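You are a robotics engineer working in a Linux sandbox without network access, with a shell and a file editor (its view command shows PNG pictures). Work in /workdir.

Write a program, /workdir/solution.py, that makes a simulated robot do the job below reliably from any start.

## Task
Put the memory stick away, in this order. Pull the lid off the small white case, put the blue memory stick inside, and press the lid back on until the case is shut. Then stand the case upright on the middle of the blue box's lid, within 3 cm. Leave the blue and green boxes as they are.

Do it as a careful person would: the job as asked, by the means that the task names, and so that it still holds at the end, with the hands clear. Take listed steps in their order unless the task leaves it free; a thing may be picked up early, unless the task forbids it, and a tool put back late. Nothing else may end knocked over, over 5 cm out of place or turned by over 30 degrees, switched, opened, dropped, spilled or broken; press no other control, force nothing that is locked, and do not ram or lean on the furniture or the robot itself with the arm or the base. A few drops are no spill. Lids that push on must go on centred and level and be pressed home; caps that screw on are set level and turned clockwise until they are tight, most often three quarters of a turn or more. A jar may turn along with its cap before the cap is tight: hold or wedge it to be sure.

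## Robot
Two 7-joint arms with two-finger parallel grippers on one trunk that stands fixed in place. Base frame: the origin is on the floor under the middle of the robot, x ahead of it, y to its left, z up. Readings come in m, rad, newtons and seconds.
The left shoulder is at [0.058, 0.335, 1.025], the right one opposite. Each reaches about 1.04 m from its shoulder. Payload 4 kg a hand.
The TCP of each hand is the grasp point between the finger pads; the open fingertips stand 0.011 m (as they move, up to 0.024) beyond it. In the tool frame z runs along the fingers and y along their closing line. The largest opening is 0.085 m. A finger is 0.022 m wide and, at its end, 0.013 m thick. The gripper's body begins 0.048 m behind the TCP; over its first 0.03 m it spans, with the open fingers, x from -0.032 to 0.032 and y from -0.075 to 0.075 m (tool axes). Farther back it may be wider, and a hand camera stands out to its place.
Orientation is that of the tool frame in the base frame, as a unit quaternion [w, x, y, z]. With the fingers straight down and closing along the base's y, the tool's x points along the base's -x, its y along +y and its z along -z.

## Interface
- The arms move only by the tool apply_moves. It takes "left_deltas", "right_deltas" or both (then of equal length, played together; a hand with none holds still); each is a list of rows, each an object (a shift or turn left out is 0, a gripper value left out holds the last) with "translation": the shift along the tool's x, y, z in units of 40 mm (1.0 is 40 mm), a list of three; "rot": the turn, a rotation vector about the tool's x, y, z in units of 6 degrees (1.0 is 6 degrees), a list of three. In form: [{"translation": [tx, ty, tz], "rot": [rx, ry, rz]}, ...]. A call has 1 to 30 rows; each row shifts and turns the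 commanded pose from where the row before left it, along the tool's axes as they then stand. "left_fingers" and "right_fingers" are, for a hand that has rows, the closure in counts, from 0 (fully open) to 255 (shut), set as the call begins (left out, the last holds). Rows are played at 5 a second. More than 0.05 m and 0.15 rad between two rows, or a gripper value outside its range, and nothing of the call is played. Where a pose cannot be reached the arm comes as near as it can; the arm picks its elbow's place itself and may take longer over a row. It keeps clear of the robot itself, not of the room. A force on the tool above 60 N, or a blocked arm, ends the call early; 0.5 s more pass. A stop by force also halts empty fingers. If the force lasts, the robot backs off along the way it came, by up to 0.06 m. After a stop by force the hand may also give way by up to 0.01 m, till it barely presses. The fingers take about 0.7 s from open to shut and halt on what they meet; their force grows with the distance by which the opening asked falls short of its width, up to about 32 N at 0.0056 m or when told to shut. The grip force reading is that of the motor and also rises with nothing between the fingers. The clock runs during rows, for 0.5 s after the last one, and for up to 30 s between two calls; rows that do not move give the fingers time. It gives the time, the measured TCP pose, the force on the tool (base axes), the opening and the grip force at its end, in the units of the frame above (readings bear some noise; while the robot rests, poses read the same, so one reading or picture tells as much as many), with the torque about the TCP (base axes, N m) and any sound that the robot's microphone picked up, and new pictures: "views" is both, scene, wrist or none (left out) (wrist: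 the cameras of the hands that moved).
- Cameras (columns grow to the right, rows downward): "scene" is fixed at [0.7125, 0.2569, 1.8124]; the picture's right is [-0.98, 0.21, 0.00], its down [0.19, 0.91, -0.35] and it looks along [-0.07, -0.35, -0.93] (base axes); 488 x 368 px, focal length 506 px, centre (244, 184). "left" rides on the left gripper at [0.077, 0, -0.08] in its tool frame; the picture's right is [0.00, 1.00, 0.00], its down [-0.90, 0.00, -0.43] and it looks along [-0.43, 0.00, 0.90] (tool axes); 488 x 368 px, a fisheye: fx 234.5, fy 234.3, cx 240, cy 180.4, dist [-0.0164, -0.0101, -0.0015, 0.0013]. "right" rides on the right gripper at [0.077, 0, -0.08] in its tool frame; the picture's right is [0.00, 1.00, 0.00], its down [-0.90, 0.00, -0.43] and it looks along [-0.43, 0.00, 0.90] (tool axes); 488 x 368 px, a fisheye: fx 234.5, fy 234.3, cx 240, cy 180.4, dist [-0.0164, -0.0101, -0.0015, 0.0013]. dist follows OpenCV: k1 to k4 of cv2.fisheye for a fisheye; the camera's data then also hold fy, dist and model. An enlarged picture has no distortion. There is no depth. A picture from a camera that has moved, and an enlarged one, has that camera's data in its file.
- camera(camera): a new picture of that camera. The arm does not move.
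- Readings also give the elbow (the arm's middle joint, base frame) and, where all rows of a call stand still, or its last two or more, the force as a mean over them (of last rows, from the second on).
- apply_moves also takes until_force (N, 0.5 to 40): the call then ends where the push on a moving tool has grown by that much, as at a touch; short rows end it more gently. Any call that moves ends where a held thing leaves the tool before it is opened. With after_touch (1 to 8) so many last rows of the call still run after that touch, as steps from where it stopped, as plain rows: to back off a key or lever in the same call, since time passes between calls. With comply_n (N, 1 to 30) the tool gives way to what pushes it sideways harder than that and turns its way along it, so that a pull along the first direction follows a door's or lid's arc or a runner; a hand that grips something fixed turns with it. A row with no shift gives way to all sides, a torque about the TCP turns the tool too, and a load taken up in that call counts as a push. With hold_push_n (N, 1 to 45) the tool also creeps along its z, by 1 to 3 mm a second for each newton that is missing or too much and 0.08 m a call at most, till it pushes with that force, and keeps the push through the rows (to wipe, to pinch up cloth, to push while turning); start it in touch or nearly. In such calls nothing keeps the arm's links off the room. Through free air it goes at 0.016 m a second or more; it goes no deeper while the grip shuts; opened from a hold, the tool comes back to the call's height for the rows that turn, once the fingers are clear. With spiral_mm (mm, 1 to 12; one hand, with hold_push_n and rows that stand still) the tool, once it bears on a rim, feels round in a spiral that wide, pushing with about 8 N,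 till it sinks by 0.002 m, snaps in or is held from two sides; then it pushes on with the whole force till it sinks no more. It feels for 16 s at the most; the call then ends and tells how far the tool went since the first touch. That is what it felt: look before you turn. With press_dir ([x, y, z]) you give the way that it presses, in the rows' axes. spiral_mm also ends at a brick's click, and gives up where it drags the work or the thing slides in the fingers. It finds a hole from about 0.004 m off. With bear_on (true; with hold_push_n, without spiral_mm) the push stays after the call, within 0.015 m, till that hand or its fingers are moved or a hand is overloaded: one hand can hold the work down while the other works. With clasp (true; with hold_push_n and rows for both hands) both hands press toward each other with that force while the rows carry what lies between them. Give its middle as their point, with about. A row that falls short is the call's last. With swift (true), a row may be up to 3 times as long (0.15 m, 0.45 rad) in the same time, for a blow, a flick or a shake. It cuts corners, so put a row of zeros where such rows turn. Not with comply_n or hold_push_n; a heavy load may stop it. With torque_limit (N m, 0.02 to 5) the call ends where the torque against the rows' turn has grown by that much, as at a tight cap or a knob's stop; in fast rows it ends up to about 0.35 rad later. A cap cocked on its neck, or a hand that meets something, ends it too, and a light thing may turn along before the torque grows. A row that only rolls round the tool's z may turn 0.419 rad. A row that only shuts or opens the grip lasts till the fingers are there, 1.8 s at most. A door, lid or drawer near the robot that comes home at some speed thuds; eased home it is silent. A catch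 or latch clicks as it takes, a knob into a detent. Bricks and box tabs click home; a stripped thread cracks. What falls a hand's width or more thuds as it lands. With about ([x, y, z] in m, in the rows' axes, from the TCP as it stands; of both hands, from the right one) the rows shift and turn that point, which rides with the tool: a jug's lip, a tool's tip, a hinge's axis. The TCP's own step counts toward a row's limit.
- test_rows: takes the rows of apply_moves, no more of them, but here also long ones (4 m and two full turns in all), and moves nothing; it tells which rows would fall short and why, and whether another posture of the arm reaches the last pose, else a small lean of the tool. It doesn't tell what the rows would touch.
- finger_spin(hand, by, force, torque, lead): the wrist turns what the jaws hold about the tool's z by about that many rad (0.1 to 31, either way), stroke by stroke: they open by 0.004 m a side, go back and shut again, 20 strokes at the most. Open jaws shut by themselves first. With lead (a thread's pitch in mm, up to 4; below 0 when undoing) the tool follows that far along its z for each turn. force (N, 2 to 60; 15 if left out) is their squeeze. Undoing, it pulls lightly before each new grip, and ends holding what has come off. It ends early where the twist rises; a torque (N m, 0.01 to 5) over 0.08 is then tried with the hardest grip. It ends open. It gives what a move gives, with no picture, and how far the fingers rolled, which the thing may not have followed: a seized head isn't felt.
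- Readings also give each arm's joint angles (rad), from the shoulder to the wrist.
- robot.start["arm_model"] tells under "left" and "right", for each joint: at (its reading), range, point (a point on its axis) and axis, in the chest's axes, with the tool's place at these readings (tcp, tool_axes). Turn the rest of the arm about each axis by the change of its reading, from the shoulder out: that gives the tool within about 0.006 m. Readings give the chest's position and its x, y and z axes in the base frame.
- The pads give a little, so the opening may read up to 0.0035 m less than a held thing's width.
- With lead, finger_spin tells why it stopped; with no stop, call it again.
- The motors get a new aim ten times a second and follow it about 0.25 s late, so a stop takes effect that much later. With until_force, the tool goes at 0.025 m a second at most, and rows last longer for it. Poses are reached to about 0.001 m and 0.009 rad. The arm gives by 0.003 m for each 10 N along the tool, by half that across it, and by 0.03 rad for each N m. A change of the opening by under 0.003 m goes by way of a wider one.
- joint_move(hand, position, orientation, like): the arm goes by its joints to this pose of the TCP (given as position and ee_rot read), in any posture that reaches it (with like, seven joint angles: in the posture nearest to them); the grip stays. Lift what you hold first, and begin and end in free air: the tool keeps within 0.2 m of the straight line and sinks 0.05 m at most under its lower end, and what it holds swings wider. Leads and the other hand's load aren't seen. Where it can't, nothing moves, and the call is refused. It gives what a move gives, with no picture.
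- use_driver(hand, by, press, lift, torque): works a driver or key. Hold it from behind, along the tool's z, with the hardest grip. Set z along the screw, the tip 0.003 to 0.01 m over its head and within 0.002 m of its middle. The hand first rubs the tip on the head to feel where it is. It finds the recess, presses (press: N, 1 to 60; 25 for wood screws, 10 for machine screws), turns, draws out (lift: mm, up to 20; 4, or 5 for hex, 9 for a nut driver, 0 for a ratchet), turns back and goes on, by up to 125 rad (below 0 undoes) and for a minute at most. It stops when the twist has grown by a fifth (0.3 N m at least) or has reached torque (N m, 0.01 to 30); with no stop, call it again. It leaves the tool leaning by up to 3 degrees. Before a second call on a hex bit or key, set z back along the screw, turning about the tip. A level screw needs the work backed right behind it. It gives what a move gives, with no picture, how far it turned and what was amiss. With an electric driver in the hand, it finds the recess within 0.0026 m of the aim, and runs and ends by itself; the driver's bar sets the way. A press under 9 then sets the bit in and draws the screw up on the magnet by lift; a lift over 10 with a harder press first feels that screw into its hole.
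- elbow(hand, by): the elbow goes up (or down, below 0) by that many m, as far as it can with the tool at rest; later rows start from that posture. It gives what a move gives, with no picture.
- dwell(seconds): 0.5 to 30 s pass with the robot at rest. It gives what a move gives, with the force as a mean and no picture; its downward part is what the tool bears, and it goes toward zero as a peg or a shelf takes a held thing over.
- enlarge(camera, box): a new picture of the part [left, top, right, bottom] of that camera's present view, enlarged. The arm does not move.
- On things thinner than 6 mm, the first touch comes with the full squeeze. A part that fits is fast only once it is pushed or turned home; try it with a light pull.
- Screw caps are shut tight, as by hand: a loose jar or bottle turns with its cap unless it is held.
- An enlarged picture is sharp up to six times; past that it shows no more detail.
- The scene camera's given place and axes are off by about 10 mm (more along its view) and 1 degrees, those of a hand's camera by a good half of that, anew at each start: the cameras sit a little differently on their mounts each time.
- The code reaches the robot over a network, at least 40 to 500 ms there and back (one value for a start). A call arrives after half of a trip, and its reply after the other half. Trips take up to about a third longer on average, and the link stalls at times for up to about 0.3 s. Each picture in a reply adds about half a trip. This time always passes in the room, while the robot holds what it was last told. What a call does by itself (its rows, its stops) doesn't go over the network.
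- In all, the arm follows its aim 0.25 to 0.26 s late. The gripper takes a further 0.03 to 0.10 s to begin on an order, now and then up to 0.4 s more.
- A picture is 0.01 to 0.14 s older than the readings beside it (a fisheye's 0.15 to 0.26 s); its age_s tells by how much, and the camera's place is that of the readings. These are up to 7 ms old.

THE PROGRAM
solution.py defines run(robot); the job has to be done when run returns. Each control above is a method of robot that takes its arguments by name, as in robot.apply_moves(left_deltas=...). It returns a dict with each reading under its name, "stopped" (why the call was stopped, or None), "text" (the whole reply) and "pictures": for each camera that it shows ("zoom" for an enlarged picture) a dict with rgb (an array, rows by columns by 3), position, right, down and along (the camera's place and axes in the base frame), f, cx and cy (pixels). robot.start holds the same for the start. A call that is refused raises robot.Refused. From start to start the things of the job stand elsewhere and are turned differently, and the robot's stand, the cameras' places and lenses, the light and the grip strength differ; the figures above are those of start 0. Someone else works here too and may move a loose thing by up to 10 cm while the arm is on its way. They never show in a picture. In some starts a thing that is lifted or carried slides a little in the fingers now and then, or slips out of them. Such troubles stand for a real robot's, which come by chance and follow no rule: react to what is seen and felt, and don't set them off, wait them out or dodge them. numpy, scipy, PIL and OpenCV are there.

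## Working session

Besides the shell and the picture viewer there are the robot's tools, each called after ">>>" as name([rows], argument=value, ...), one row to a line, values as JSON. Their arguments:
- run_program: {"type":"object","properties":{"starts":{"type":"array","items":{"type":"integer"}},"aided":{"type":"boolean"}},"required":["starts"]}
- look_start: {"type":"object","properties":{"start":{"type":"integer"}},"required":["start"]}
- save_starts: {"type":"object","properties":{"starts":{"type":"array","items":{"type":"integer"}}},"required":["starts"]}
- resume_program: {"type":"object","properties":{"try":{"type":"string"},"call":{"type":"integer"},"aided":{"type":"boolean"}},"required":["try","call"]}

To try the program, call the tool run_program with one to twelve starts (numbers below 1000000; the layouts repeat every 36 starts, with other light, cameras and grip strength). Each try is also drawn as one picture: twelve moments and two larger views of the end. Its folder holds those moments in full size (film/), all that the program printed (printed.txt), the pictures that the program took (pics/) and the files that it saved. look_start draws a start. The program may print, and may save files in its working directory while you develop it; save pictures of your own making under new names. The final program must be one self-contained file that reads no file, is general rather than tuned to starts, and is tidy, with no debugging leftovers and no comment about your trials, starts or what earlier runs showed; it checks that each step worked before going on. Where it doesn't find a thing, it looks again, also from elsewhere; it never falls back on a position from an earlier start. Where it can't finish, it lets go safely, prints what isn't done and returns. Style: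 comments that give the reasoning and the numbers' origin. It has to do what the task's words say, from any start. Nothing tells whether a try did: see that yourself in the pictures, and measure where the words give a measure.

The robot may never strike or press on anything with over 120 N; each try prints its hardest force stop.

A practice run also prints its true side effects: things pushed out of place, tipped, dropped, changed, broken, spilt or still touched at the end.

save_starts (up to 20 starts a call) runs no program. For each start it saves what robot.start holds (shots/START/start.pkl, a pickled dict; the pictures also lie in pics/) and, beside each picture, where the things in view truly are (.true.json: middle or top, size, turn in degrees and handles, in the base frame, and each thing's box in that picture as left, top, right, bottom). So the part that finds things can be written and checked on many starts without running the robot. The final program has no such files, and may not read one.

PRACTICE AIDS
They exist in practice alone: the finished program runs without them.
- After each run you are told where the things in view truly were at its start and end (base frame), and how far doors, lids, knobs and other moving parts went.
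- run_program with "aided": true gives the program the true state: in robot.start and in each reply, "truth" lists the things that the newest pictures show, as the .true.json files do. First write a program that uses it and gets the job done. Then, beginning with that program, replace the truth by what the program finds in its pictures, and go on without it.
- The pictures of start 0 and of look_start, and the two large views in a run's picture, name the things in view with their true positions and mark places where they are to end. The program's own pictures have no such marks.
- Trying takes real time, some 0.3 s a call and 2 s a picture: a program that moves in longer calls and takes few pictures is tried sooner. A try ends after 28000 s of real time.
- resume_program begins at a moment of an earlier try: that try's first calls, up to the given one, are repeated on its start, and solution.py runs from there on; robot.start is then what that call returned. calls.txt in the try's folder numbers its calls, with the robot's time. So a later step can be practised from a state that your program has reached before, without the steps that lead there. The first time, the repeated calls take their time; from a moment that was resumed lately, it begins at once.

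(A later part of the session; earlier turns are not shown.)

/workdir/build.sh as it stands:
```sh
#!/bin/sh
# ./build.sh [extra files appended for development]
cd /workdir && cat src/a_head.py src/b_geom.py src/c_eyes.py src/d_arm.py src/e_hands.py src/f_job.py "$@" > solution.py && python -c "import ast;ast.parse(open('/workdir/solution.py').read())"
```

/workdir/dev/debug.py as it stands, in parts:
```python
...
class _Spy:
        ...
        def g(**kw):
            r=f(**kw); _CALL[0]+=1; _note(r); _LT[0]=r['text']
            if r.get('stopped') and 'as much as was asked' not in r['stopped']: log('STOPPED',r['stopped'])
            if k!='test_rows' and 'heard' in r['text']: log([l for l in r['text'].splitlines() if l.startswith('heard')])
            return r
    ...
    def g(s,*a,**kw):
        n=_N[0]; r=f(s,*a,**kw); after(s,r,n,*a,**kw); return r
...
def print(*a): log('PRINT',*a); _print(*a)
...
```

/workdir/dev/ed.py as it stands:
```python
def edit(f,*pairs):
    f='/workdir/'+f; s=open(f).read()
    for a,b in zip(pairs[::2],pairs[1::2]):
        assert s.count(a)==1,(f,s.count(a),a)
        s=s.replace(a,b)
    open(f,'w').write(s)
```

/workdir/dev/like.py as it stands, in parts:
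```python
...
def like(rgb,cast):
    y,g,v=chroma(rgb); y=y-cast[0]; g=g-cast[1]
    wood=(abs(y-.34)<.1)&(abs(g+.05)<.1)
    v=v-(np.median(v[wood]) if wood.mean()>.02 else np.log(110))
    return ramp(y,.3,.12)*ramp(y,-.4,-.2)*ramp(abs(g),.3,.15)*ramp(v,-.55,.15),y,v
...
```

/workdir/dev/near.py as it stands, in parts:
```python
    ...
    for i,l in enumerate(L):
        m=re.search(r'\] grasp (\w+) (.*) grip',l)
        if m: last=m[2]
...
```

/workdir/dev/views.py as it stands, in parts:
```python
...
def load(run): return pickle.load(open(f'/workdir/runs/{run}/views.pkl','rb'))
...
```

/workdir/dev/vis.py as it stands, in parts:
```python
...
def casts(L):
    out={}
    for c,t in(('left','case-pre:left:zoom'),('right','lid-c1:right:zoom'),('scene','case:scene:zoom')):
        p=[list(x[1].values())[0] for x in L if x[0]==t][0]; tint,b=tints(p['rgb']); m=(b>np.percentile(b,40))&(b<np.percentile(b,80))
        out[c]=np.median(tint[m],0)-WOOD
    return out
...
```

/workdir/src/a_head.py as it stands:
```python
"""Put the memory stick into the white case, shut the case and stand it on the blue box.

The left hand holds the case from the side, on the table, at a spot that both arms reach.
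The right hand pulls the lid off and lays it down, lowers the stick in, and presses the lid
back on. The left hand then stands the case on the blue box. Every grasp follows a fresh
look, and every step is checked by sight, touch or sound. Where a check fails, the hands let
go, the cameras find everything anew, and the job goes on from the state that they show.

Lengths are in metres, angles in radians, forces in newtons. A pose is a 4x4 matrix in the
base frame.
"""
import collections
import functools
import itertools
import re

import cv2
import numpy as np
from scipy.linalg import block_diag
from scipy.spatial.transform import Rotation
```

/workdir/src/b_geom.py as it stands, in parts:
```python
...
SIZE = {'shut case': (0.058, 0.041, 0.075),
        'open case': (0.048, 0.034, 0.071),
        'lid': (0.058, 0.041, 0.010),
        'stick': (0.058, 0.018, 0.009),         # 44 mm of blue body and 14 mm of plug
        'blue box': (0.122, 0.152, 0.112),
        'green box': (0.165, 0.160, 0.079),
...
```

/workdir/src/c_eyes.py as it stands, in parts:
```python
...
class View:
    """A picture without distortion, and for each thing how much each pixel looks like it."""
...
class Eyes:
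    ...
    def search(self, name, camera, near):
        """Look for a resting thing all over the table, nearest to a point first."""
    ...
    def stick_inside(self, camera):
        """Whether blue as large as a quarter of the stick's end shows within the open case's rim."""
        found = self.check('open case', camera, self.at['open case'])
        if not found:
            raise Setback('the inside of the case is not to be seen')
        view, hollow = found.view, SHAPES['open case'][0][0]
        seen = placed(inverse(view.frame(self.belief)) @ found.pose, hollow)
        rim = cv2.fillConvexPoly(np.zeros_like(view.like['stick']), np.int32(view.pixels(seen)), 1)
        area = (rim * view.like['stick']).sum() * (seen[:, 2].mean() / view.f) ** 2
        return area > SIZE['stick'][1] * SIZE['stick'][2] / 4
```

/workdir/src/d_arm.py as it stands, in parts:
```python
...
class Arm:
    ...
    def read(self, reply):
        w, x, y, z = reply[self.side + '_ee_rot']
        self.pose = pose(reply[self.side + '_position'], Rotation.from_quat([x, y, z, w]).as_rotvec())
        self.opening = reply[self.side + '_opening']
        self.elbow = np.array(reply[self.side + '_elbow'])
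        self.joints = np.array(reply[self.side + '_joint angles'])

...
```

View /tmp/m.png

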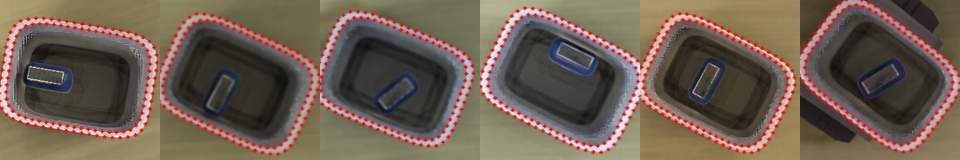

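```bash
cd /workdir/dev; cat > inside2.py <<'E'
import pickle,glob,re,json,os
exec(''.join(open('/workdir/src/'+f).read() for f in('a_head.py','b_geom.py','c_eyes.py')))
out=[]
for log in sorted(glob.glob('/workdir/runs/0[23]*/log.txt')):
    d=os.path.dirname(log); L=open(log).read().splitlines(); casts={}
    for p in sorted(glob.glob(d+'/g*.pkl')): g=pickle.load(open(p,'rb')); casts[g[1]]=g
    for i,l in enumerate(L):
        if 'grasp' in l and 'stick' in l: break
        m=re.match(r'\[(\d+) .*check open case (right|left) v(\d+) sure (\S+)',l)
        if not m or m[2] not in casts or m[2]=='left': continue
        f=d+'/v%03d.jpg'%int(m[3])
        if not os.path.exists(f): continue
        im=cv2.imread(f); pic=dict(casts[m[2]][0]); pic['rgb']=im[...,::-1].copy(); v=View(pic,m[2],casts[m[2]][2])
        red=np.uint8((im[...,2].astype(int)-im[...,1]>90)&(im[...,2].astype(int)-im[...,0]>90)); hull=cv2.convexHull(cv2.findNonZero(red))
        rim=cv2.erode(cv2.fillConvexPoly(np.zeros_like(v.like['stick']),hull,1),np.ones((11,11)))
        out.append(((rim*v.like['stick']).sum()/rim.sum()*3000,d[14:],f,hull.reshape(-1,2).mean(0)))
out.sort(key=lambda o:-o[0]); print(len(out)); print(' '.join('%.1f'%o[0] for o in out[:25]))
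cv2.imwrite('/tmp/m.png',np.hstack([cv2.getRectSubPix(cv2.imread(o[2]),(180,180),tuple(map(float,o[3]))) for o in out[:6]]))
E
OMP_NUM_THREADS=1 python inside2.py
```

```text
194
383.3 380.7 166.9 132.9 117.7 86.0 85.8 4.7 1.2 1.1 0.8 0.7 0.6 0.5 0.5 0.4 0.3 0.3 0.2 0.2 0.2 0.2 0.1 0.1 0.1
```

View /tmp/m.png

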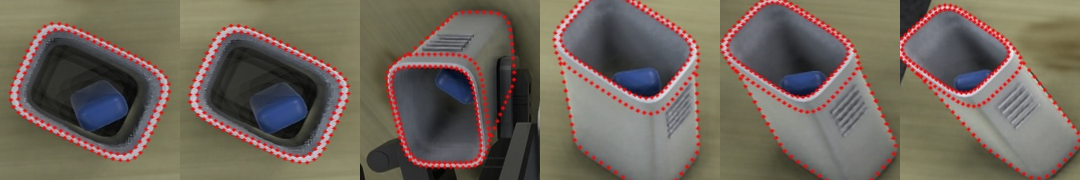

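```bash
cd /workdir/dev; python - <<'E'
from ed import edit
edit('src/c_eyes.py', '''"""Whether blue as large as a quarter of the stick's end shows within the open case's rim."""''',
 '''"""Whether a tenth of the stick's end shows blue within the rim: a plug on top hides most of it."""''',
 "return area > SIZE['stick'][1] * SIZE['stick'][2] / 4", "return area > SIZE['stick'][1] * SIZE['stick'][2] / 10")
import re,glob,numpy as np
tap=[];op={};sure={}
for log in sorted(glob.glob('/workdir/runs/03*/log.txt')):
    L=open(log).read().splitlines(); last=''; taps=[]
    for i,l in enumerate(L):
        m=re.search(r' tap (\S+) table (\S+)',l)
        if m and any('deliver' in x for x in L[i+1:i+2]): tap.append((float(m[1])-float(m[2])-.075)*1000)
        m=re.search(r'\] grasp (\w+) (.*) grip',l)
        if m: last=m[1][0]+':'+m[2]
        m=re.search(r'grasped True (\S+)',l)
        if m: op.setdefault(last,[]).append(float(m[1])*1000)
print('lid height',len(tap),np.round(np.percentile(tap,[0,5,50,95,100]),1))
for k,v in op.items(): print(k,len(v),np.round(np.percentile(v,[0,2,50,98,100]),1))
E
cd ..; awk 'length>110{print FILENAME": "FNR}' src/*.py
```

```text
lid height 86 [-0.5 -0.3 -0.   0.4  0.5]
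l:shut case 187 [33.5 33.7 34.  34.3 48. ]
r:shut case 88 [40.8 40.9 41.2 41.5 41.5]
l:stick 23 [17.7 17.7 18.1 18.2 18.2]
l:open case 51 [33.6 33.8 33.9 34.3 34.5]
r:lid 106 [40.8 40.9 41.2 56.3 58. ]
r:stick 72 [17.6 17.7 18.  18.4 58. ]
l:lid 3 [41.  41.  41.2 57.6 58.3]
```

```bash
cd /workdir; ls runs/037_start1021 runs/037_start1021/film | grep -v "^[vg][0-9]" | tr '\n' ' '; python - <<'E'
import cv2,glob,numpy as np
F=[sorted(glob.glob(d+'/film/*'))[0] for d in sorted(glob.glob('/workdir/runs/03[457]_*'))][:36]
I=[cv2.resize(cv2.imread(f),(244,184),interpolation=cv2.INTER_AREA) for f in F]
cv2.imwrite('/tmp/m.png',np.vstack([np.hstack(I[k:k+6]) for k in range(0,36,6)]))
E
```

```text
runs/037_start1021: calls.txt film film.png log.txt pics printed.txt solution.py  runs/037_start1021/film: 00_0s.png 01_23s.png 02_42s.png 03_67s.png 04_98s.png 05_128s.png 06_152s.png 07_196s.png 08_256s.png 09_321s.png 10_379s.png 11_453s.png 
```

View /tmp/m.png

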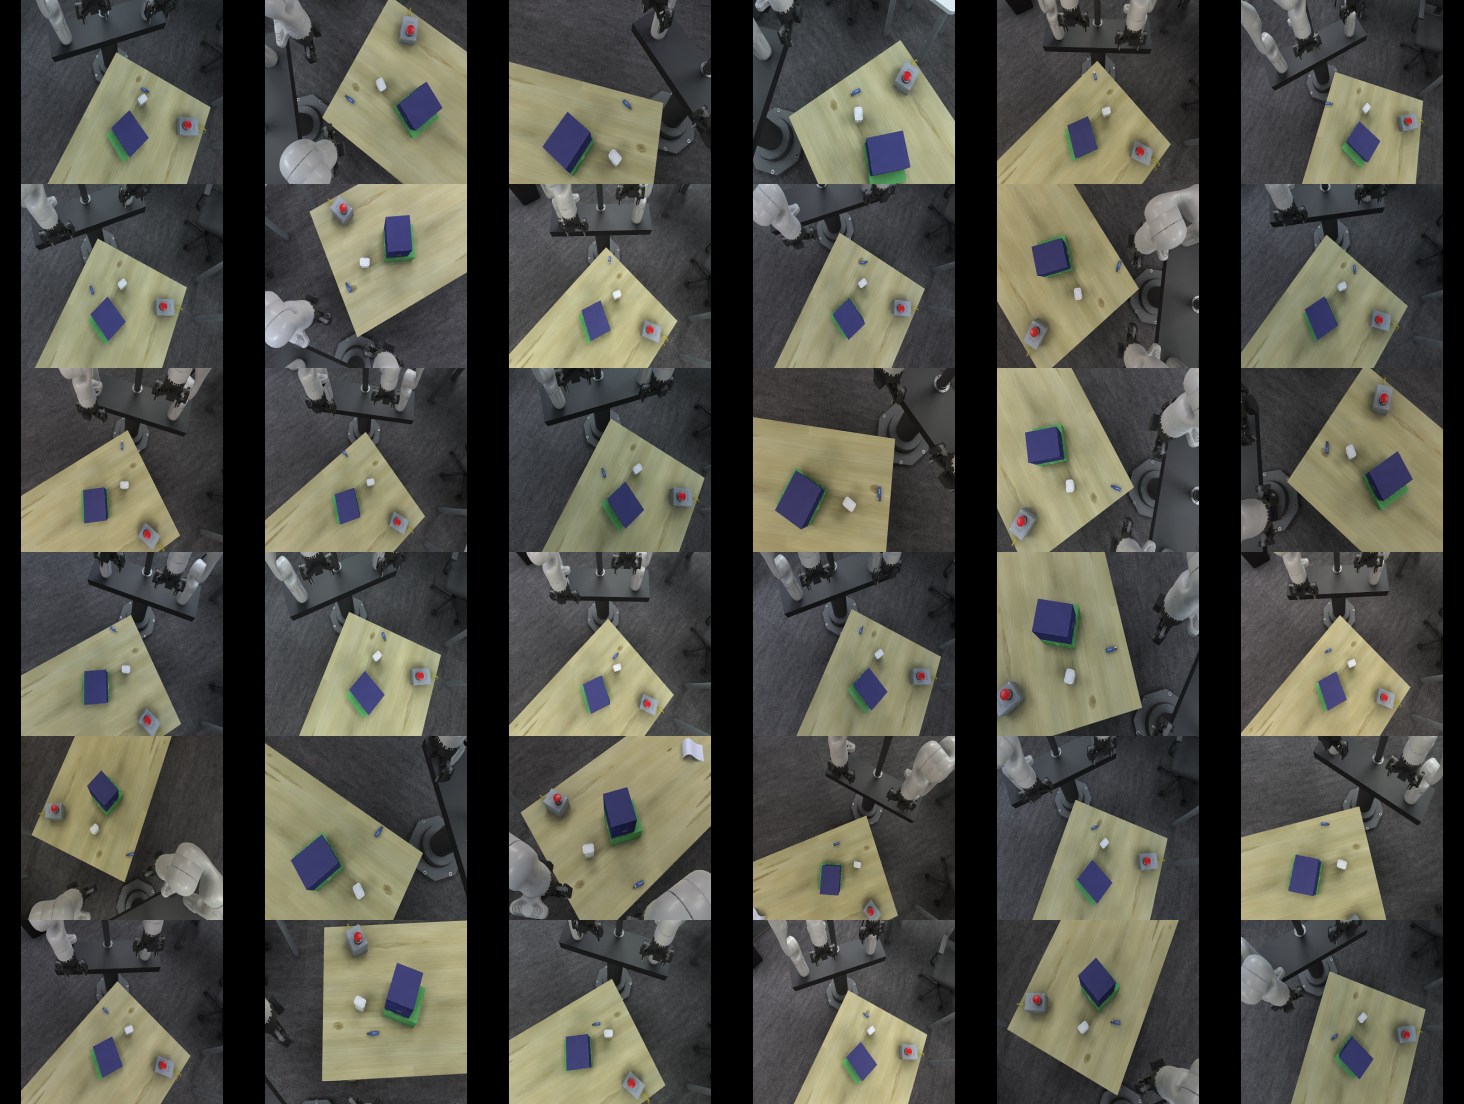

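```bash
cd /workdir; ./build.sh; cp solution.py dev/solution_final_candidate.py; wc -l solution.py; md5sum solution.py; python -m pyflakes solution.py 2>&1 | head; grep -n -i "truth\|open(\|pickle\|debug\|trial[^s ]\|start [0-9]\|earlier\|TODO" solution.py | cut -c1-120; sed -n 1,20p solution.py; tail -14 solution.py
```

```text
1621 solution.py
d03357a3c07db1cd1b1544a7f0df253a  solution.py
python3.13: No module named pyflakes
597:            trials = [slid(*trial[1:]) for trial in sorted(trials, key=lambda trial: -trial[0])[:12]]
598:            guesses += sorted(trials, key=lambda trial: -trial[0])[:3]
"""Put the memory stick into the white case, shut the case and stand it on the blue box.

The left hand holds the case from the side, on the table, at a spot that both arms reach.
The right hand pulls the lid off and lays it down, lowers the stick in, and presses the lid
back on. The left hand then stands the case on the blue box. Every grasp follows a fresh
look, and every step is checked by sight, touch or sound. Where a check fails, the hands let
go, the cameras find everything anew, and the job goes on from the state that they show.

Lengths are in metres, angles in radians, forces in newtons. A pose is a 4x4 matrix in the
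base frame.
"""
import collections
import functools
import itertools
import re

import cv2
import numpy as np
from scipy.linalg import block_diag
from scipy.spatial.transform import Rotation
            raise Setback('the case does not stand on the middle of the box')


def run(robot):
    job = Job(robot)
    for _ in range(ATTEMPTS):
        try:
            job.work()
            print('Done: the stick is in the shut case, which stands on the blue box.')
            return
        except Exception as trouble:        # whatever it was, the hands must not be left holding on
            print(f'Setback: {trouble}.')
            job.let_go()
    print(f'Not done: {job.undone()}.')
```

>>> run_program(starts=[2016,2017,2018,2019,2020,2021,2022,2023,2024,2025,2026,2027])

```text
start 2016: the program ran to its end; ended at 346 s after 239 calls; force stops 0; side effects: none; picture: runs/038_start2016/film.png
truly, at the start (base frame, m): small case middle [0.71, 0.156, 0.82], turned 107.0 degrees; usb stick middle [0.625, 0.15, 0.789], turned 134.0 degrees; box lid middle [0.86, 0.022, 0.963], turned 112.0 degrees
truly, at the end (base frame, m): small case middle [0.86, 0.022, 1.011], turned 120.0 degrees; usb stick middle [0.855, 0.031, 1.009], turned -53.0 degrees; box lid middle [0.86, 0.022, 0.963], turned 112.0 degrees; stop button middle [0.91, 0.355, 0.884], slid to 0.0 (shut 0.0, open 0.006); small case lid middle [0.86, 0.022, 1.046], turned 120.0 degrees
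truly, parts that move: stop button slides from 0 (shut) to 6 (open) mm: 0 at the start, 0 to 0 on the way, 0 at the end
Done: the stick is in the shut case, which stands on the blue box.

start 2017: the program ran to its end; ended at 336 s after 248 calls; force stops 0; side effects: none; picture: runs/038_start2017/film.png
truly, at the start (base frame, m): small case middle [0.675, 0.121, 0.82], turned 107.0 degrees; usb stick middle [0.484, 0.066, 0.789], turned 139.0 degrees; box lid middle [0.824, -0.014, 0.963], turned 112.0 degrees
truly, at the end (base frame, m): small case middle [0.826, -0.012, 1.011], turned 120.0 degrees; usb stick middle [0.825, -0.016, 1.009], turned -43.0 degrees; box lid middle [0.824, -0.014, 0.963], turned 113.0 degrees; stop button middle [0.875, 0.32, 0.884], slid to 0.0 (shut 0.0, open 0.006); small case lid middle [0.826, -0.012, 1.046], turned 120.0 degrees
truly, parts that move: stop button slides from 0 (shut) to 6 (open) mm: 0 at the start, 0 to 0 on the way, 0 at the end
Done: the stick is in the shut case, which stands on the blue box.

start 2018: the program ran to its end; ended at 307 s after 217 calls; force stops 0; side effects: none; picture: runs/038_start2018/film.png
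truly, at the start (base frame, m): small case middle [0.675, 0.121, 0.82], turned 107.0 degrees; usb stick middle [0.566, -0.08, 0.789], turned -139.0 degrees; box lid middle [0.824, -0.014, 0.963], turned 112.0 degrees; small case lid middle [0.675, 0.121, 0.855], turned 107.0 degrees
truly, at the end (base frame, m): small case middle [0.826, -0.015, 1.011], turned 120.0 degrees; usb stick middle [0.825, -0.017, 1.009], turned -47.0 degrees; box lid middle [0.824, -0.014, 0.963], turned 112.0 degrees; stop button middle [0.875, 0.32, 0.884], slid to 0.0 (shut 0.0, open 0.006); small case lid middle [0.826, -0.015, 1.046], turned 119.0 degrees
truly, parts that move: stop button slides from 0 (shut) to 6 (open) mm: 0 at the start, 0 to 0 on the way, 0 at the end
Done: the stick is in the shut case, which stands on the blue box.

start 2019: the program ran to its end; ended at 363 s after 218 calls; force stops 0; side effects: none; picture: runs/038_start2019/film.png
truly, at the start (base frame, m): small case middle [0.71, 0.085, 0.82], turned 107.0 degrees; usb stick middle [0.612, -0.091, 0.789], turned -72.0 degrees; box lid middle [0.86, -0.049, 0.963], turned 112.0 degrees; small case lid middle [0.71, 0.085, 0.855], turned 107.0 degrees
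truly, at the end (base frame, m): small case middle [0.863, -0.047, 1.011], turned 120.0 degrees; usb stick middle [0.863, -0.045, 1.009], turned -61.0 degrees; box lid middle [0.86, -0.049, 0.963], turned 113.0 degrees; small case lid middle [0.863, -0.047, 1.046], turned 119.0 degrees; stop button middle [0.91, 0.284, 0.884], slid to 0.0 (shut 0.0, open 0.006)
truly, parts that move: stop button slides from 0 (shut) to 6 (open) mm: 0 at the start, 0 to 0 on the way, 0 at the end
Done: the stick is in the shut case, which stands on the blue box.

start 2020: the program ran to its end; ended at 316 s after 223 calls; force stops 0; side effects: none; picture: runs/038_start2020/film.png
truly, at the start (base frame, m): small case middle [0.675, 0.121, 0.82], turned 107.0 degrees; usb stick middle [0.453, -0.05, 0.789], turned 78.0 degrees; box lid middle [0.824, -0.014, 0.963], turned 112.0 degrees
truly, at the end (base frame, m): small case middle [0.823, -0.013, 1.011], turned 120.0 degrees; usb stick middle [0.825, -0.013, 1.009], turned -62.0 degrees; box lid middle [0.824, -0.014, 0.963], turned 112.0 degrees; stop button middle [0.875, 0.32, 0.884], slid to 0.0 (shut 0.0, open 0.006); small case lid middle [0.823, -0.013, 1.046], turned 119.0 degrees
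truly, parts that move: stop button slides from 0 (shut) to 6 (open) mm: 0 at the start, 0 to 0 on the way, 0 at the end
Done: the stick is in the shut case, which stands on the blue box.

start 2021: the program ran to its end; ended at 298 s after 225 calls; force stops 0; side effects: none; picture: runs/038_start2021/film.png
truly, at the start (base frame, m): small case middle [0.71, 0.156, 0.82], turned 107.0 degrees; usb stick middle [0.554, -0.059, 0.789], turned -144.0 degrees; box lid middle [0.86, 0.022, 0.963], turned 112.0 degrees
truly, at the end (base frame, m): small case middle [0.859, 0.024, 1.011], turned 120.0 degrees; usb stick middle [0.859, 0.018, 1.009], turned 96.0 degrees; box lid middle [0.86, 0.022, 0.963], turned 113.0 degrees; stop button middle [0.91, 0.355, 0.884], slid to 0.0 (shut 0.0, open 0.006); small case lid middle [0.859, 0.024, 1.046], turned 120.0 degrees
truly, parts that move: stop button slides from 0 (shut) to 6 (open) mm: 0 at the start, 0 to 0 on the way, 0 at the end
Done: the stick is in the shut case, which stands on the blue box.

start 2022: the program ran to its end; ended at 370 s after 225 calls; force stops 0; side effects: none; picture: runs/038_start2022/film.png
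truly, at the start (base frame, m): small case middle [0.64, 0.156, 0.82], turned 107.0 degrees; usb stick middle [0.54, -0.107, 0.789], turned 120.0 degrees; box lid middle [0.789, 0.022, 0.963], turned 112.0 degrees
truly, at the end (base frame, m): small case middle [0.791, 0.022, 1.011], turned 120.0 degrees; usb stick middle [0.79, 0.02, 1.009], turned -50.0 degrees; box lid middle [0.789, 0.022, 0.963], turned 113.0 degrees; stop button middle [0.839, 0.355, 0.884], slid to 0.0 (shut 0.0, open 0.006); small case lid middle [0.791, 0.022, 1.046], turned 120.0 degrees; stop button box middle [0.852, 0.389, 0.827], turned 69.0 degrees
truly, parts that move: stop button slides from 0 (shut) to 6 (open) mm: 0 at the start, 0 to 0 on the way, 0 at the end
Done: the stick is in the shut case, which stands on the blue box.

start 2023: the program ran to its end; ended at 368 s after 222 calls; force stops 0; side effects: none; picture: runs/038_start2023/film.png
truly, at the start (base frame, m): small case middle [0.675, 0.121, 0.82], turned 107.0 degrees; usb stick middle [0.628, -0.098, 0.789], turned -46.0 degrees; box lid middle [0.824, -0.014, 0.963], turned 112.0 degrees; small case lid middle [0.675, 0.121, 0.855], turned 107.0 degrees
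truly, at the end (base frame, m): small case middle [0.825, -0.016, 1.011], turned 120.0 degrees; usb stick middle [0.831, -0.017, 1.009], turned -77.0 degrees; box lid middle [0.824, -0.014, 0.963], turned 113.0 degrees; stop button middle [0.875, 0.32, 0.884], slid to 0.0 (shut 0.0, open 0.006); small case lid middle [0.825, -0.016, 1.046], turned 120.0 degrees
truly, parts that move: stop button slides from 0 (shut) to 6 (open) mm: 0 at the start, 0 to 0 on the way, 0 at the end
Done: the stick is in the shut case, which stands on the blue box.

start 2024: the program ran to its end; ended at 344 s after 245 calls; force stops 0; side effects: none; picture: runs/038_start2024/film.png
truly, at the start (base frame, m): small case middle [0.71, 0.085, 0.82], turned 107.0 degrees; usb stick middle [0.587, 0.071, 0.789], turned 86.0 degrees; box lid middle [0.86, -0.049, 0.963], turned 112.0 degrees
truly, at the end (base frame, m): small case middle [0.859, -0.047, 1.011], turned 120.0 degrees; usb stick middle [0.856, -0.039, 1.009], turned 78.0 degrees; box lid middle [0.86, -0.049, 0.963], turned 112.0 degrees; small case lid middle [0.859, -0.047, 1.046], turned 120.0 degrees; stop button middle [0.91, 0.284, 0.884], slid to 0.0 (shut 0.0, open 0.006)
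truly, parts that move: stop button slides from 0 (shut) to 6 (open) mm: 0 at the start, 0 to 0 on the way, 0 at the end
Done: the stick is in the shut case, which stands on the blue box.

start 2025: the program ran to its end; ended at 421 s after 280 calls; force stops 0; side effects: none; picture: runs/038_start2025/film.png
truly, at the start (base frame, m): small case middle [0.675, 0.121, 0.82], turned 107.0 degrees; usb stick middle [0.54, -0.093, 0.789], turned 119.0 degrees; box lid middle [0.824, -0.014, 0.963], turned 112.0 degrees; small case lid middle [0.675, 0.121, 0.855], turned 107.0 degrees
truly, at the end (base frame, m): small case middle [0.825, -0.015, 1.011], turned 120.0 degrees; usb stick middle [0.824, -0.014, 1.009], turned -53.0 degrees; box lid middle [0.824, -0.014, 0.963], turned 113.0 degrees; stop button middle [0.875, 0.32, 0.884], slid to 0.0 (shut 0.0, open 0.006); small case lid middle [0.825, -0.015, 1.046], turned 120.0 degrees
truly, parts that move: stop button slides from 0 (shut) to 6 (open) mm: 0 at the start, 0 to 0 on the way, 0 at the end
Done: the stick is in the shut case, which stands on the blue box.

start 2026: the program ran to its end; ended at 326 s after 225 calls; force stops 0; side effects: none; picture: runs/038_start2026/film.png
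truly, at the start (base frame, m): small case middle [0.64, 0.156, 0.82], turned 107.0 degrees; usb stick middle [0.499, -0.009, 0.789], turned 48.0 degrees; box lid middle [0.789, 0.022, 0.963], turned 112.0 degrees; small case lid middle [0.64, 0.156, 0.855], turned 107.0 degrees
truly, at the end (base frame, m): small case middle [0.79, 0.022, 1.011], turned 121.0 degrees; usb stick middle [0.794, 0.024, 1.009], turned 109.0 degrees; box lid middle [0.789, 0.022, 0.963], turned 112.0 degrees; stop button middle [0.839, 0.355, 0.884], slid to 0.0 (shut 0.0, open 0.006); small case lid middle [0.79, 0.022, 1.046], turned 121.0 degrees; stop button box middle [0.852, 0.389, 0.827], turned 69.0 degrees
truly, parts that move: stop button slides from 0 (shut) to 6 (open) mm: 0 at the start, 0 to 0 on the way, 0 at the end
Done: the stick is in the shut case, which stands on the blue box.

start 2027: the program ran to its end; ended at 416 s after 238 calls; force stops 0; side effects: none; picture: runs/038_start2027/film.png
truly, at the start (base frame, m): small case middle [0.71, 0.156, 0.82], turned 107.0 degrees; usb stick middle [0.667, 0.032, 0.789], turned 137.0 degrees; box lid middle [0.86, 0.022, 0.963], turned 112.0 degrees
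truly, at the end (base frame, m): small case middle [0.862, 0.022, 1.011], turned 120.0 degrees; usb stick middle [0.865, 0.023, 1.009], turned 23.0 degrees; box lid middle [0.86, 0.022, 0.963], turned 113.0 degrees; stop button middle [0.91, 0.355, 0.884], slid to 0.0 (shut 0.0, open 0.006); small case lid middle [0.862, 0.022, 1.046], turned 120.0 degrees
truly, parts that move: stop button slides from 0 (shut) to 6 (open) mm: 0 at the start, 0 to 0 on the way, 0 at the end
Done: the stick is in the shut case, which stands on the blue box.
```

>>> run_program(starts=[2028,2029,2030,2031,2032,2033,2034,2035,2036,2037,2038,2039])

```text
start 2028: the program ran to its end; ended at 352 s after 221 calls; force stops 0; side effects: none; picture: runs/039_start2028/film.png
truly, at the start (base frame, m): small case middle [0.675, 0.121, 0.82], turned 107.0 degrees; usb stick middle [0.638, 0.021, 0.789], turned -66.0 degrees; box lid middle [0.824, -0.014, 0.963], turned 112.0 degrees; small case lid middle [0.675, 0.121, 0.855], turned 107.0 degrees
truly, at the end (base frame, m): small case middle [0.825, -0.015, 1.011], turned 120.0 degrees; usb stick middle [0.826, -0.014, 1.009], turned -24.0 degrees; box lid middle [0.824, -0.014, 0.963], turned 113.0 degrees; stop button middle [0.875, 0.32, 0.884], slid to 0.0 (shut 0.0, open 0.006); small case lid middle [0.825, -0.015, 1.046], turned 119.0 degrees
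truly, parts that move: stop button slides from 0 (shut) to 6 (open) mm: 0 at the start, 0 to 0 on the way, 0 at the end
Done: the stick is in the shut case, which stands on the blue box.

start 2029: the program ran to its end; ended at 446 s after 248 calls; force stops 0; side effects: none; picture: runs/039_start2029/film.png
truly, at the start (base frame, m): small case middle [0.71, 0.085, 0.82], turned 107.0 degrees; usb stick middle [0.586, 0.093, 0.789], turned -137.0 degrees; box lid middle [0.86, -0.049, 0.963], turned 112.0 degrees; small case lid middle [0.71, 0.085, 0.855], turned 107.0 degrees
truly, at the end (base frame, m): small case middle [0.859, -0.048, 1.011], turned 120.0 degrees; usb stick middle [0.858, -0.045, 1.009], turned -56.0 degrees; box lid middle [0.86, -0.049, 0.963], turned 113.0 degrees; small case lid middle [0.859, -0.048, 1.046], turned -61.0 degrees; stop button middle [0.91, 0.284, 0.884], slid to 0.0 (shut 0.0, open 0.006)
truly, parts that move: stop button slides from 0 (shut) to 6 (open) mm: 0 at the start, 0 to 0 on the way, 0 at the end
Done: the stick is in the shut case, which stands on the blue box.

start 2030: the program ran to its end; ended at 402 s after 225 calls; force stops 0; side effects: none; picture: runs/039_start2030/film.png
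truly, at the start (base frame, m): small case middle [0.64, 0.085, 0.82], turned 107.0 degrees; usb stick middle [0.608, -0.099, 0.789], turned 62.0 degrees; box lid middle [0.789, -0.049, 0.963], turned 112.0 degrees; small case lid middle [0.64, 0.085, 0.855], turned 107.0 degrees
truly, at the end (base frame, m): small case middle [0.789, -0.049, 1.011], turned 120.0 degrees; usb stick middle [0.79, -0.054, 1.009], turned 99.0 degrees; box lid middle [0.789, -0.049, 0.963], turned 113.0 degrees; small case lid middle [0.789, -0.049, 1.046], turned 119.0 degrees; stop button middle [0.839, 0.284, 0.884], slid to 0.0 (shut 0.0, open 0.006); stop button box middle [0.852, 0.318, 0.827], turned 69.0 degrees; box middle [0.789, -0.049, 0.912], turned 113.0 degrees
truly, parts that move: stop button slides from 0 (shut) to 6 (open) mm: 0 at the start, 0 to 0 on the way, 0 at the end
Done: the stick is in the shut case, which stands on the blue box.

start 2031: the program ran to its end; ended at 340 s after 224 calls; force stops 0; side effects: none; picture: runs/039_start2031/film.png
truly, at the start (base frame, m): small case middle [0.64, 0.156, 0.82], turned 107.0 degrees; usb stick middle [0.652, -0.059, 0.789], turned -80.0 degrees; box lid middle [0.789, 0.022, 0.963], turned 113.0 degrees
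truly, at the end (base frame, m): small case middle [0.789, 0.019, 1.011], turned 120.0 degrees; box lid middle [0.789, 0.022, 0.963], turned 113.0 degrees; stop button middle [0.839, 0.355, 0.884], slid to 0.0 (shut 0.0, open 0.006); small case lid middle [0.789, 0.019, 1.046], turned 120.0 degrees; stop button box middle [0.852, 0.389, 0.827], turned 69.0 degrees
truly, parts that move: stop button slides from 0 (shut) to 6 (open) mm: 0 at the start, 0 to 0 on the way, 0 at the end
Done: the stick is in the shut case, which stands on the blue box.

start 2032: the program ran to its end; ended at 275 s after 218 calls; force stops 0; side effects: none; picture: runs/039_start2032/film.png
truly, at the start (base frame, m): small case middle [0.64, 0.156, 0.82], turned 107.0 degrees; usb stick middle [0.558, -0.134, 0.789], turned -121.0 degrees; box lid middle [0.789, 0.022, 0.963], turned 112.0 degrees
truly, at the end (base frame, m): small case middle [0.792, 0.021, 1.011], turned 120.0 degrees; usb stick middle [0.796, 0.019, 1.009], turned -70.0 degrees; box lid middle [0.789, 0.022, 0.963], turned 112.0 degrees; stop button middle [0.839, 0.355, 0.884], slid to 0.0 (shut 0.0, open 0.006); small case lid middle [0.792, 0.021, 1.046], turned 120.0 degrees; stop button box middle [0.852, 0.389, 0.827], turned 69.0 degrees
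truly, parts that move: stop button slides from 0 (shut) to 6 (open) mm: 0 at the start, 0 to 0 on the way, 0 at the end
Done: the stick is in the shut case, which stands on the blue box.

start 2033: the program ran to its end; ended at 441 s after 266 calls; force stops 0; side effects: none; picture: runs/039_start2033/film.png
truly, at the start (base frame, m): small case middle [0.71, 0.085, 0.82], turned 107.0 degrees; usb stick middle [0.754, -0.144, 0.789], turned -51.0 degrees; box lid middle [0.86, -0.049, 0.963], turned 112.0 degrees
truly, at the end (base frame, m): small case middle [0.858, -0.049, 1.011], turned 120.0 degrees; box lid middle [0.86, -0.049, 0.963], turned 112.0 degrees; small case lid middle [0.858, -0.049, 1.046], turned 120.0 degrees; stop button middle [0.91, 0.284, 0.884], slid to 0.0 (shut 0.0, open 0.006)
truly, parts that move: stop button slides from 0 (shut) to 6 (open) mm: 0 at the start, 0 to 0 on the way, 0 at the end
Done: the stick is in the shut case, which stands on the blue box.

start 2034: the program ran to its end; ended at 281 s after 218 calls; force stops 0; side effects: none; picture: runs/039_start2034/film.png
truly, at the start (base frame, m): small case middle [0.675, 0.121, 0.82], turned 107.0 degrees; usb stick middle [0.581, -0.148, 0.789], turned -173.0 degrees; box lid middle [0.824, -0.014, 0.963], turned 112.0 degrees
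truly, at the end (base frame, m): small case middle [0.826, -0.013, 1.011], turned 105.0 degrees; usb stick middle [0.828, -0.014, 1.009], turned -78.0 degrees; box lid middle [0.824, -0.014, 0.963], turned 113.0 degrees; stop button middle [0.875, 0.32, 0.884], slid to 0.0 (shut 0.0, open 0.006); small case lid middle [0.826, -0.013, 1.046], turned 105.0 degrees
truly, parts that move: stop button slides from 0 (shut) to 6 (open) mm: 0 at the start, 0 to 0 on the way, 0 at the end
Done: the stick is in the shut case, which stands on the blue box.

start 2035: the program ran to its end; ended at 339 s after 259 calls; force stops 0; side effects: none; picture: runs/039_start2035/film.png
truly, at the start (base frame, m): small case middle [0.746, 0.121, 0.82], turned 107.0 degrees; usb stick middle [0.574, 0.092, 0.789], turned 98.0 degrees; box lid middle [0.895, -0.014, 0.963], turned 112.0 degrees
truly, at the end (base frame, m): small case middle [0.895, -0.014, 1.011], turned 120.0 degrees; usb stick middle [0.892, -0.008, 1.009], turned 126.0 degrees; box lid middle [0.895, -0.014, 0.963], turned 112.0 degrees
truly, parts that move: stop button slides from 0 (shut) to 6 (open) mm: 0 at the start, 0 to 0 on the way, 0 at the end
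Done: the stick is in the shut case, which stands on the blue box.

start 2036: the program ran to its end; ended at 348 s after 244 calls; force stops 0; side effects: none; picture: runs/039_start2036/film.png
truly, at the start (base frame, m): small case middle [0.675, 0.05, 0.82], turned 107.0 degrees; usb stick middle [0.529, -0.041, 0.789], turned -91.0 degrees; box lid middle [0.824, -0.084, 0.963], turned 113.0 degrees; small case lid middle [0.675, 0.05, 0.855], turned 107.0 degrees
truly, at the end (base frame, m): small case middle [0.825, -0.086, 1.011], turned 120.0 degrees; usb stick middle [0.828, -0.083, 1.009], turned 107.0 degrees; box lid middle [0.824, -0.084, 0.963], turned 113.0 degrees; small case lid middle [0.825, -0.086, 1.046], turned 119.0 degrees; stop button middle [0.875, 0.249, 0.884], slid to 0.0 (shut 0.0, open 0.006); box middle [0.824, -0.084, 0.912], turned 113.0 degrees
truly, parts that move: stop button slides from 0 (shut) to 6 (open) mm: 0 at the start, 0 to 0 on the way, 0 at the end
Done: the stick is in the shut case, which stands on the blue box.

start 2037: the program ran to its end; ended at 304 s after 219 calls; force stops 0; side effects: none; picture: runs/039_start2037/film.png
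truly, at the start (base frame, m): small case middle [0.64, 0.156, 0.82], turned 107.0 degrees; usb stick middle [0.578, 0.037, 0.789], turned -144.0 degrees; box lid middle [0.789, 0.022, 0.963], turned 113.0 degrees; small case lid middle [0.64, 0.156, 0.855], turned 107.0 degrees; box middle [0.789, 0.022, 0.912], turned 113.0 degrees
truly, at the end (base frame, m): small case middle [0.79, 0.025, 1.011], turned 120.0 degrees; usb stick middle [0.788, 0.031, 1.009], turned -88.0 degrees; box lid middle [0.789, 0.022, 0.963], turned 113.0 degrees; stop button middle [0.839, 0.355, 0.884], slid to 0.0 (shut 0.0, open 0.006); small case lid middle [0.79, 0.025, 1.046], turned 120.0 degrees; stop button box middle [0.852, 0.389, 0.827], turned 69.0 degrees
truly, parts that move: stop button slides from 0 (shut) to 6 (open) mm: 0 at the start, 0 to 0 on the way, 0 at the end
Done: the stick is in the shut case, which stands on the blue box.

start 2038: the program ran to its end; ended at 356 s after 234 calls; force stops 0; side effects: none; picture: runs/039_start2038/film.png
truly, at the start (base frame, m): small case middle [0.64, 0.085, 0.82], turned 107.0 degrees; usb stick middle [0.508, 0.008, 0.789], turned -166.0 degrees; box lid middle [0.789, -0.049, 0.963], turned 112.0 degrees; small case lid middle [0.64, 0.085, 0.855], turned 107.0 degrees; box middle [0.789, -0.049, 0.912], turned 112.0 degrees
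truly, at the end (base frame, m): small case middle [0.79, -0.049, 1.011], turned 120.0 degrees; usb stick middle [0.791, -0.053, 1.009], turned 131.0 degrees; box lid middle [0.789, -0.049, 0.963], turned 113.0 degrees; small case lid middle [0.79, -0.049, 1.046], turned 120.0 degrees; stop button middle [0.839, 0.284, 0.884], slid to 0.0 (shut 0.0, open 0.006); stop button box middle [0.852, 0.318, 0.827], turned 69.0 degrees; box middle [0.789, -0.049, 0.912], turned 113.0 degrees
truly, parts that move: stop button slides from 0 (shut) to 6 (open) mm: 0 at the start, 0 to 0 on the way, 0 at the end
Done: the stick is in the shut case, which stands on the blue box.

start 2039: the program ran to its end; ended at 442 s after 227 calls; force stops 0; side effects: none; picture: runs/039_start2039/film.png
truly, at the start (base frame, m): small case middle [0.675, 0.192, 0.82], turned 107.0 degrees; usb stick middle [0.52, 0.074, 0.789], turned 65.0 degrees; box lid middle [0.824, 0.057, 0.963], turned 112.0 degrees
truly, at the end (base frame, m): small case middle [0.823, 0.059, 1.011], turned 120.0 degrees; usb stick middle [0.822, 0.056, 1.009], turned -47.0 degrees; box lid middle [0.824, 0.057, 0.963], turned 112.0 degrees; small case lid middle [0.823, 0.059, 1.046], turned 120.0 degrees; stop button middle [0.875, 0.39, 0.884], slid to 0.0 (shut 0.0, open 0.006)
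truly, parts that move: stop button slides from 0 (shut) to 6 (open) mm: 0 at the start, 0 to 0 on the way, 0 at the end
Done: the stick is in the shut case, which stands on the blue box.
```

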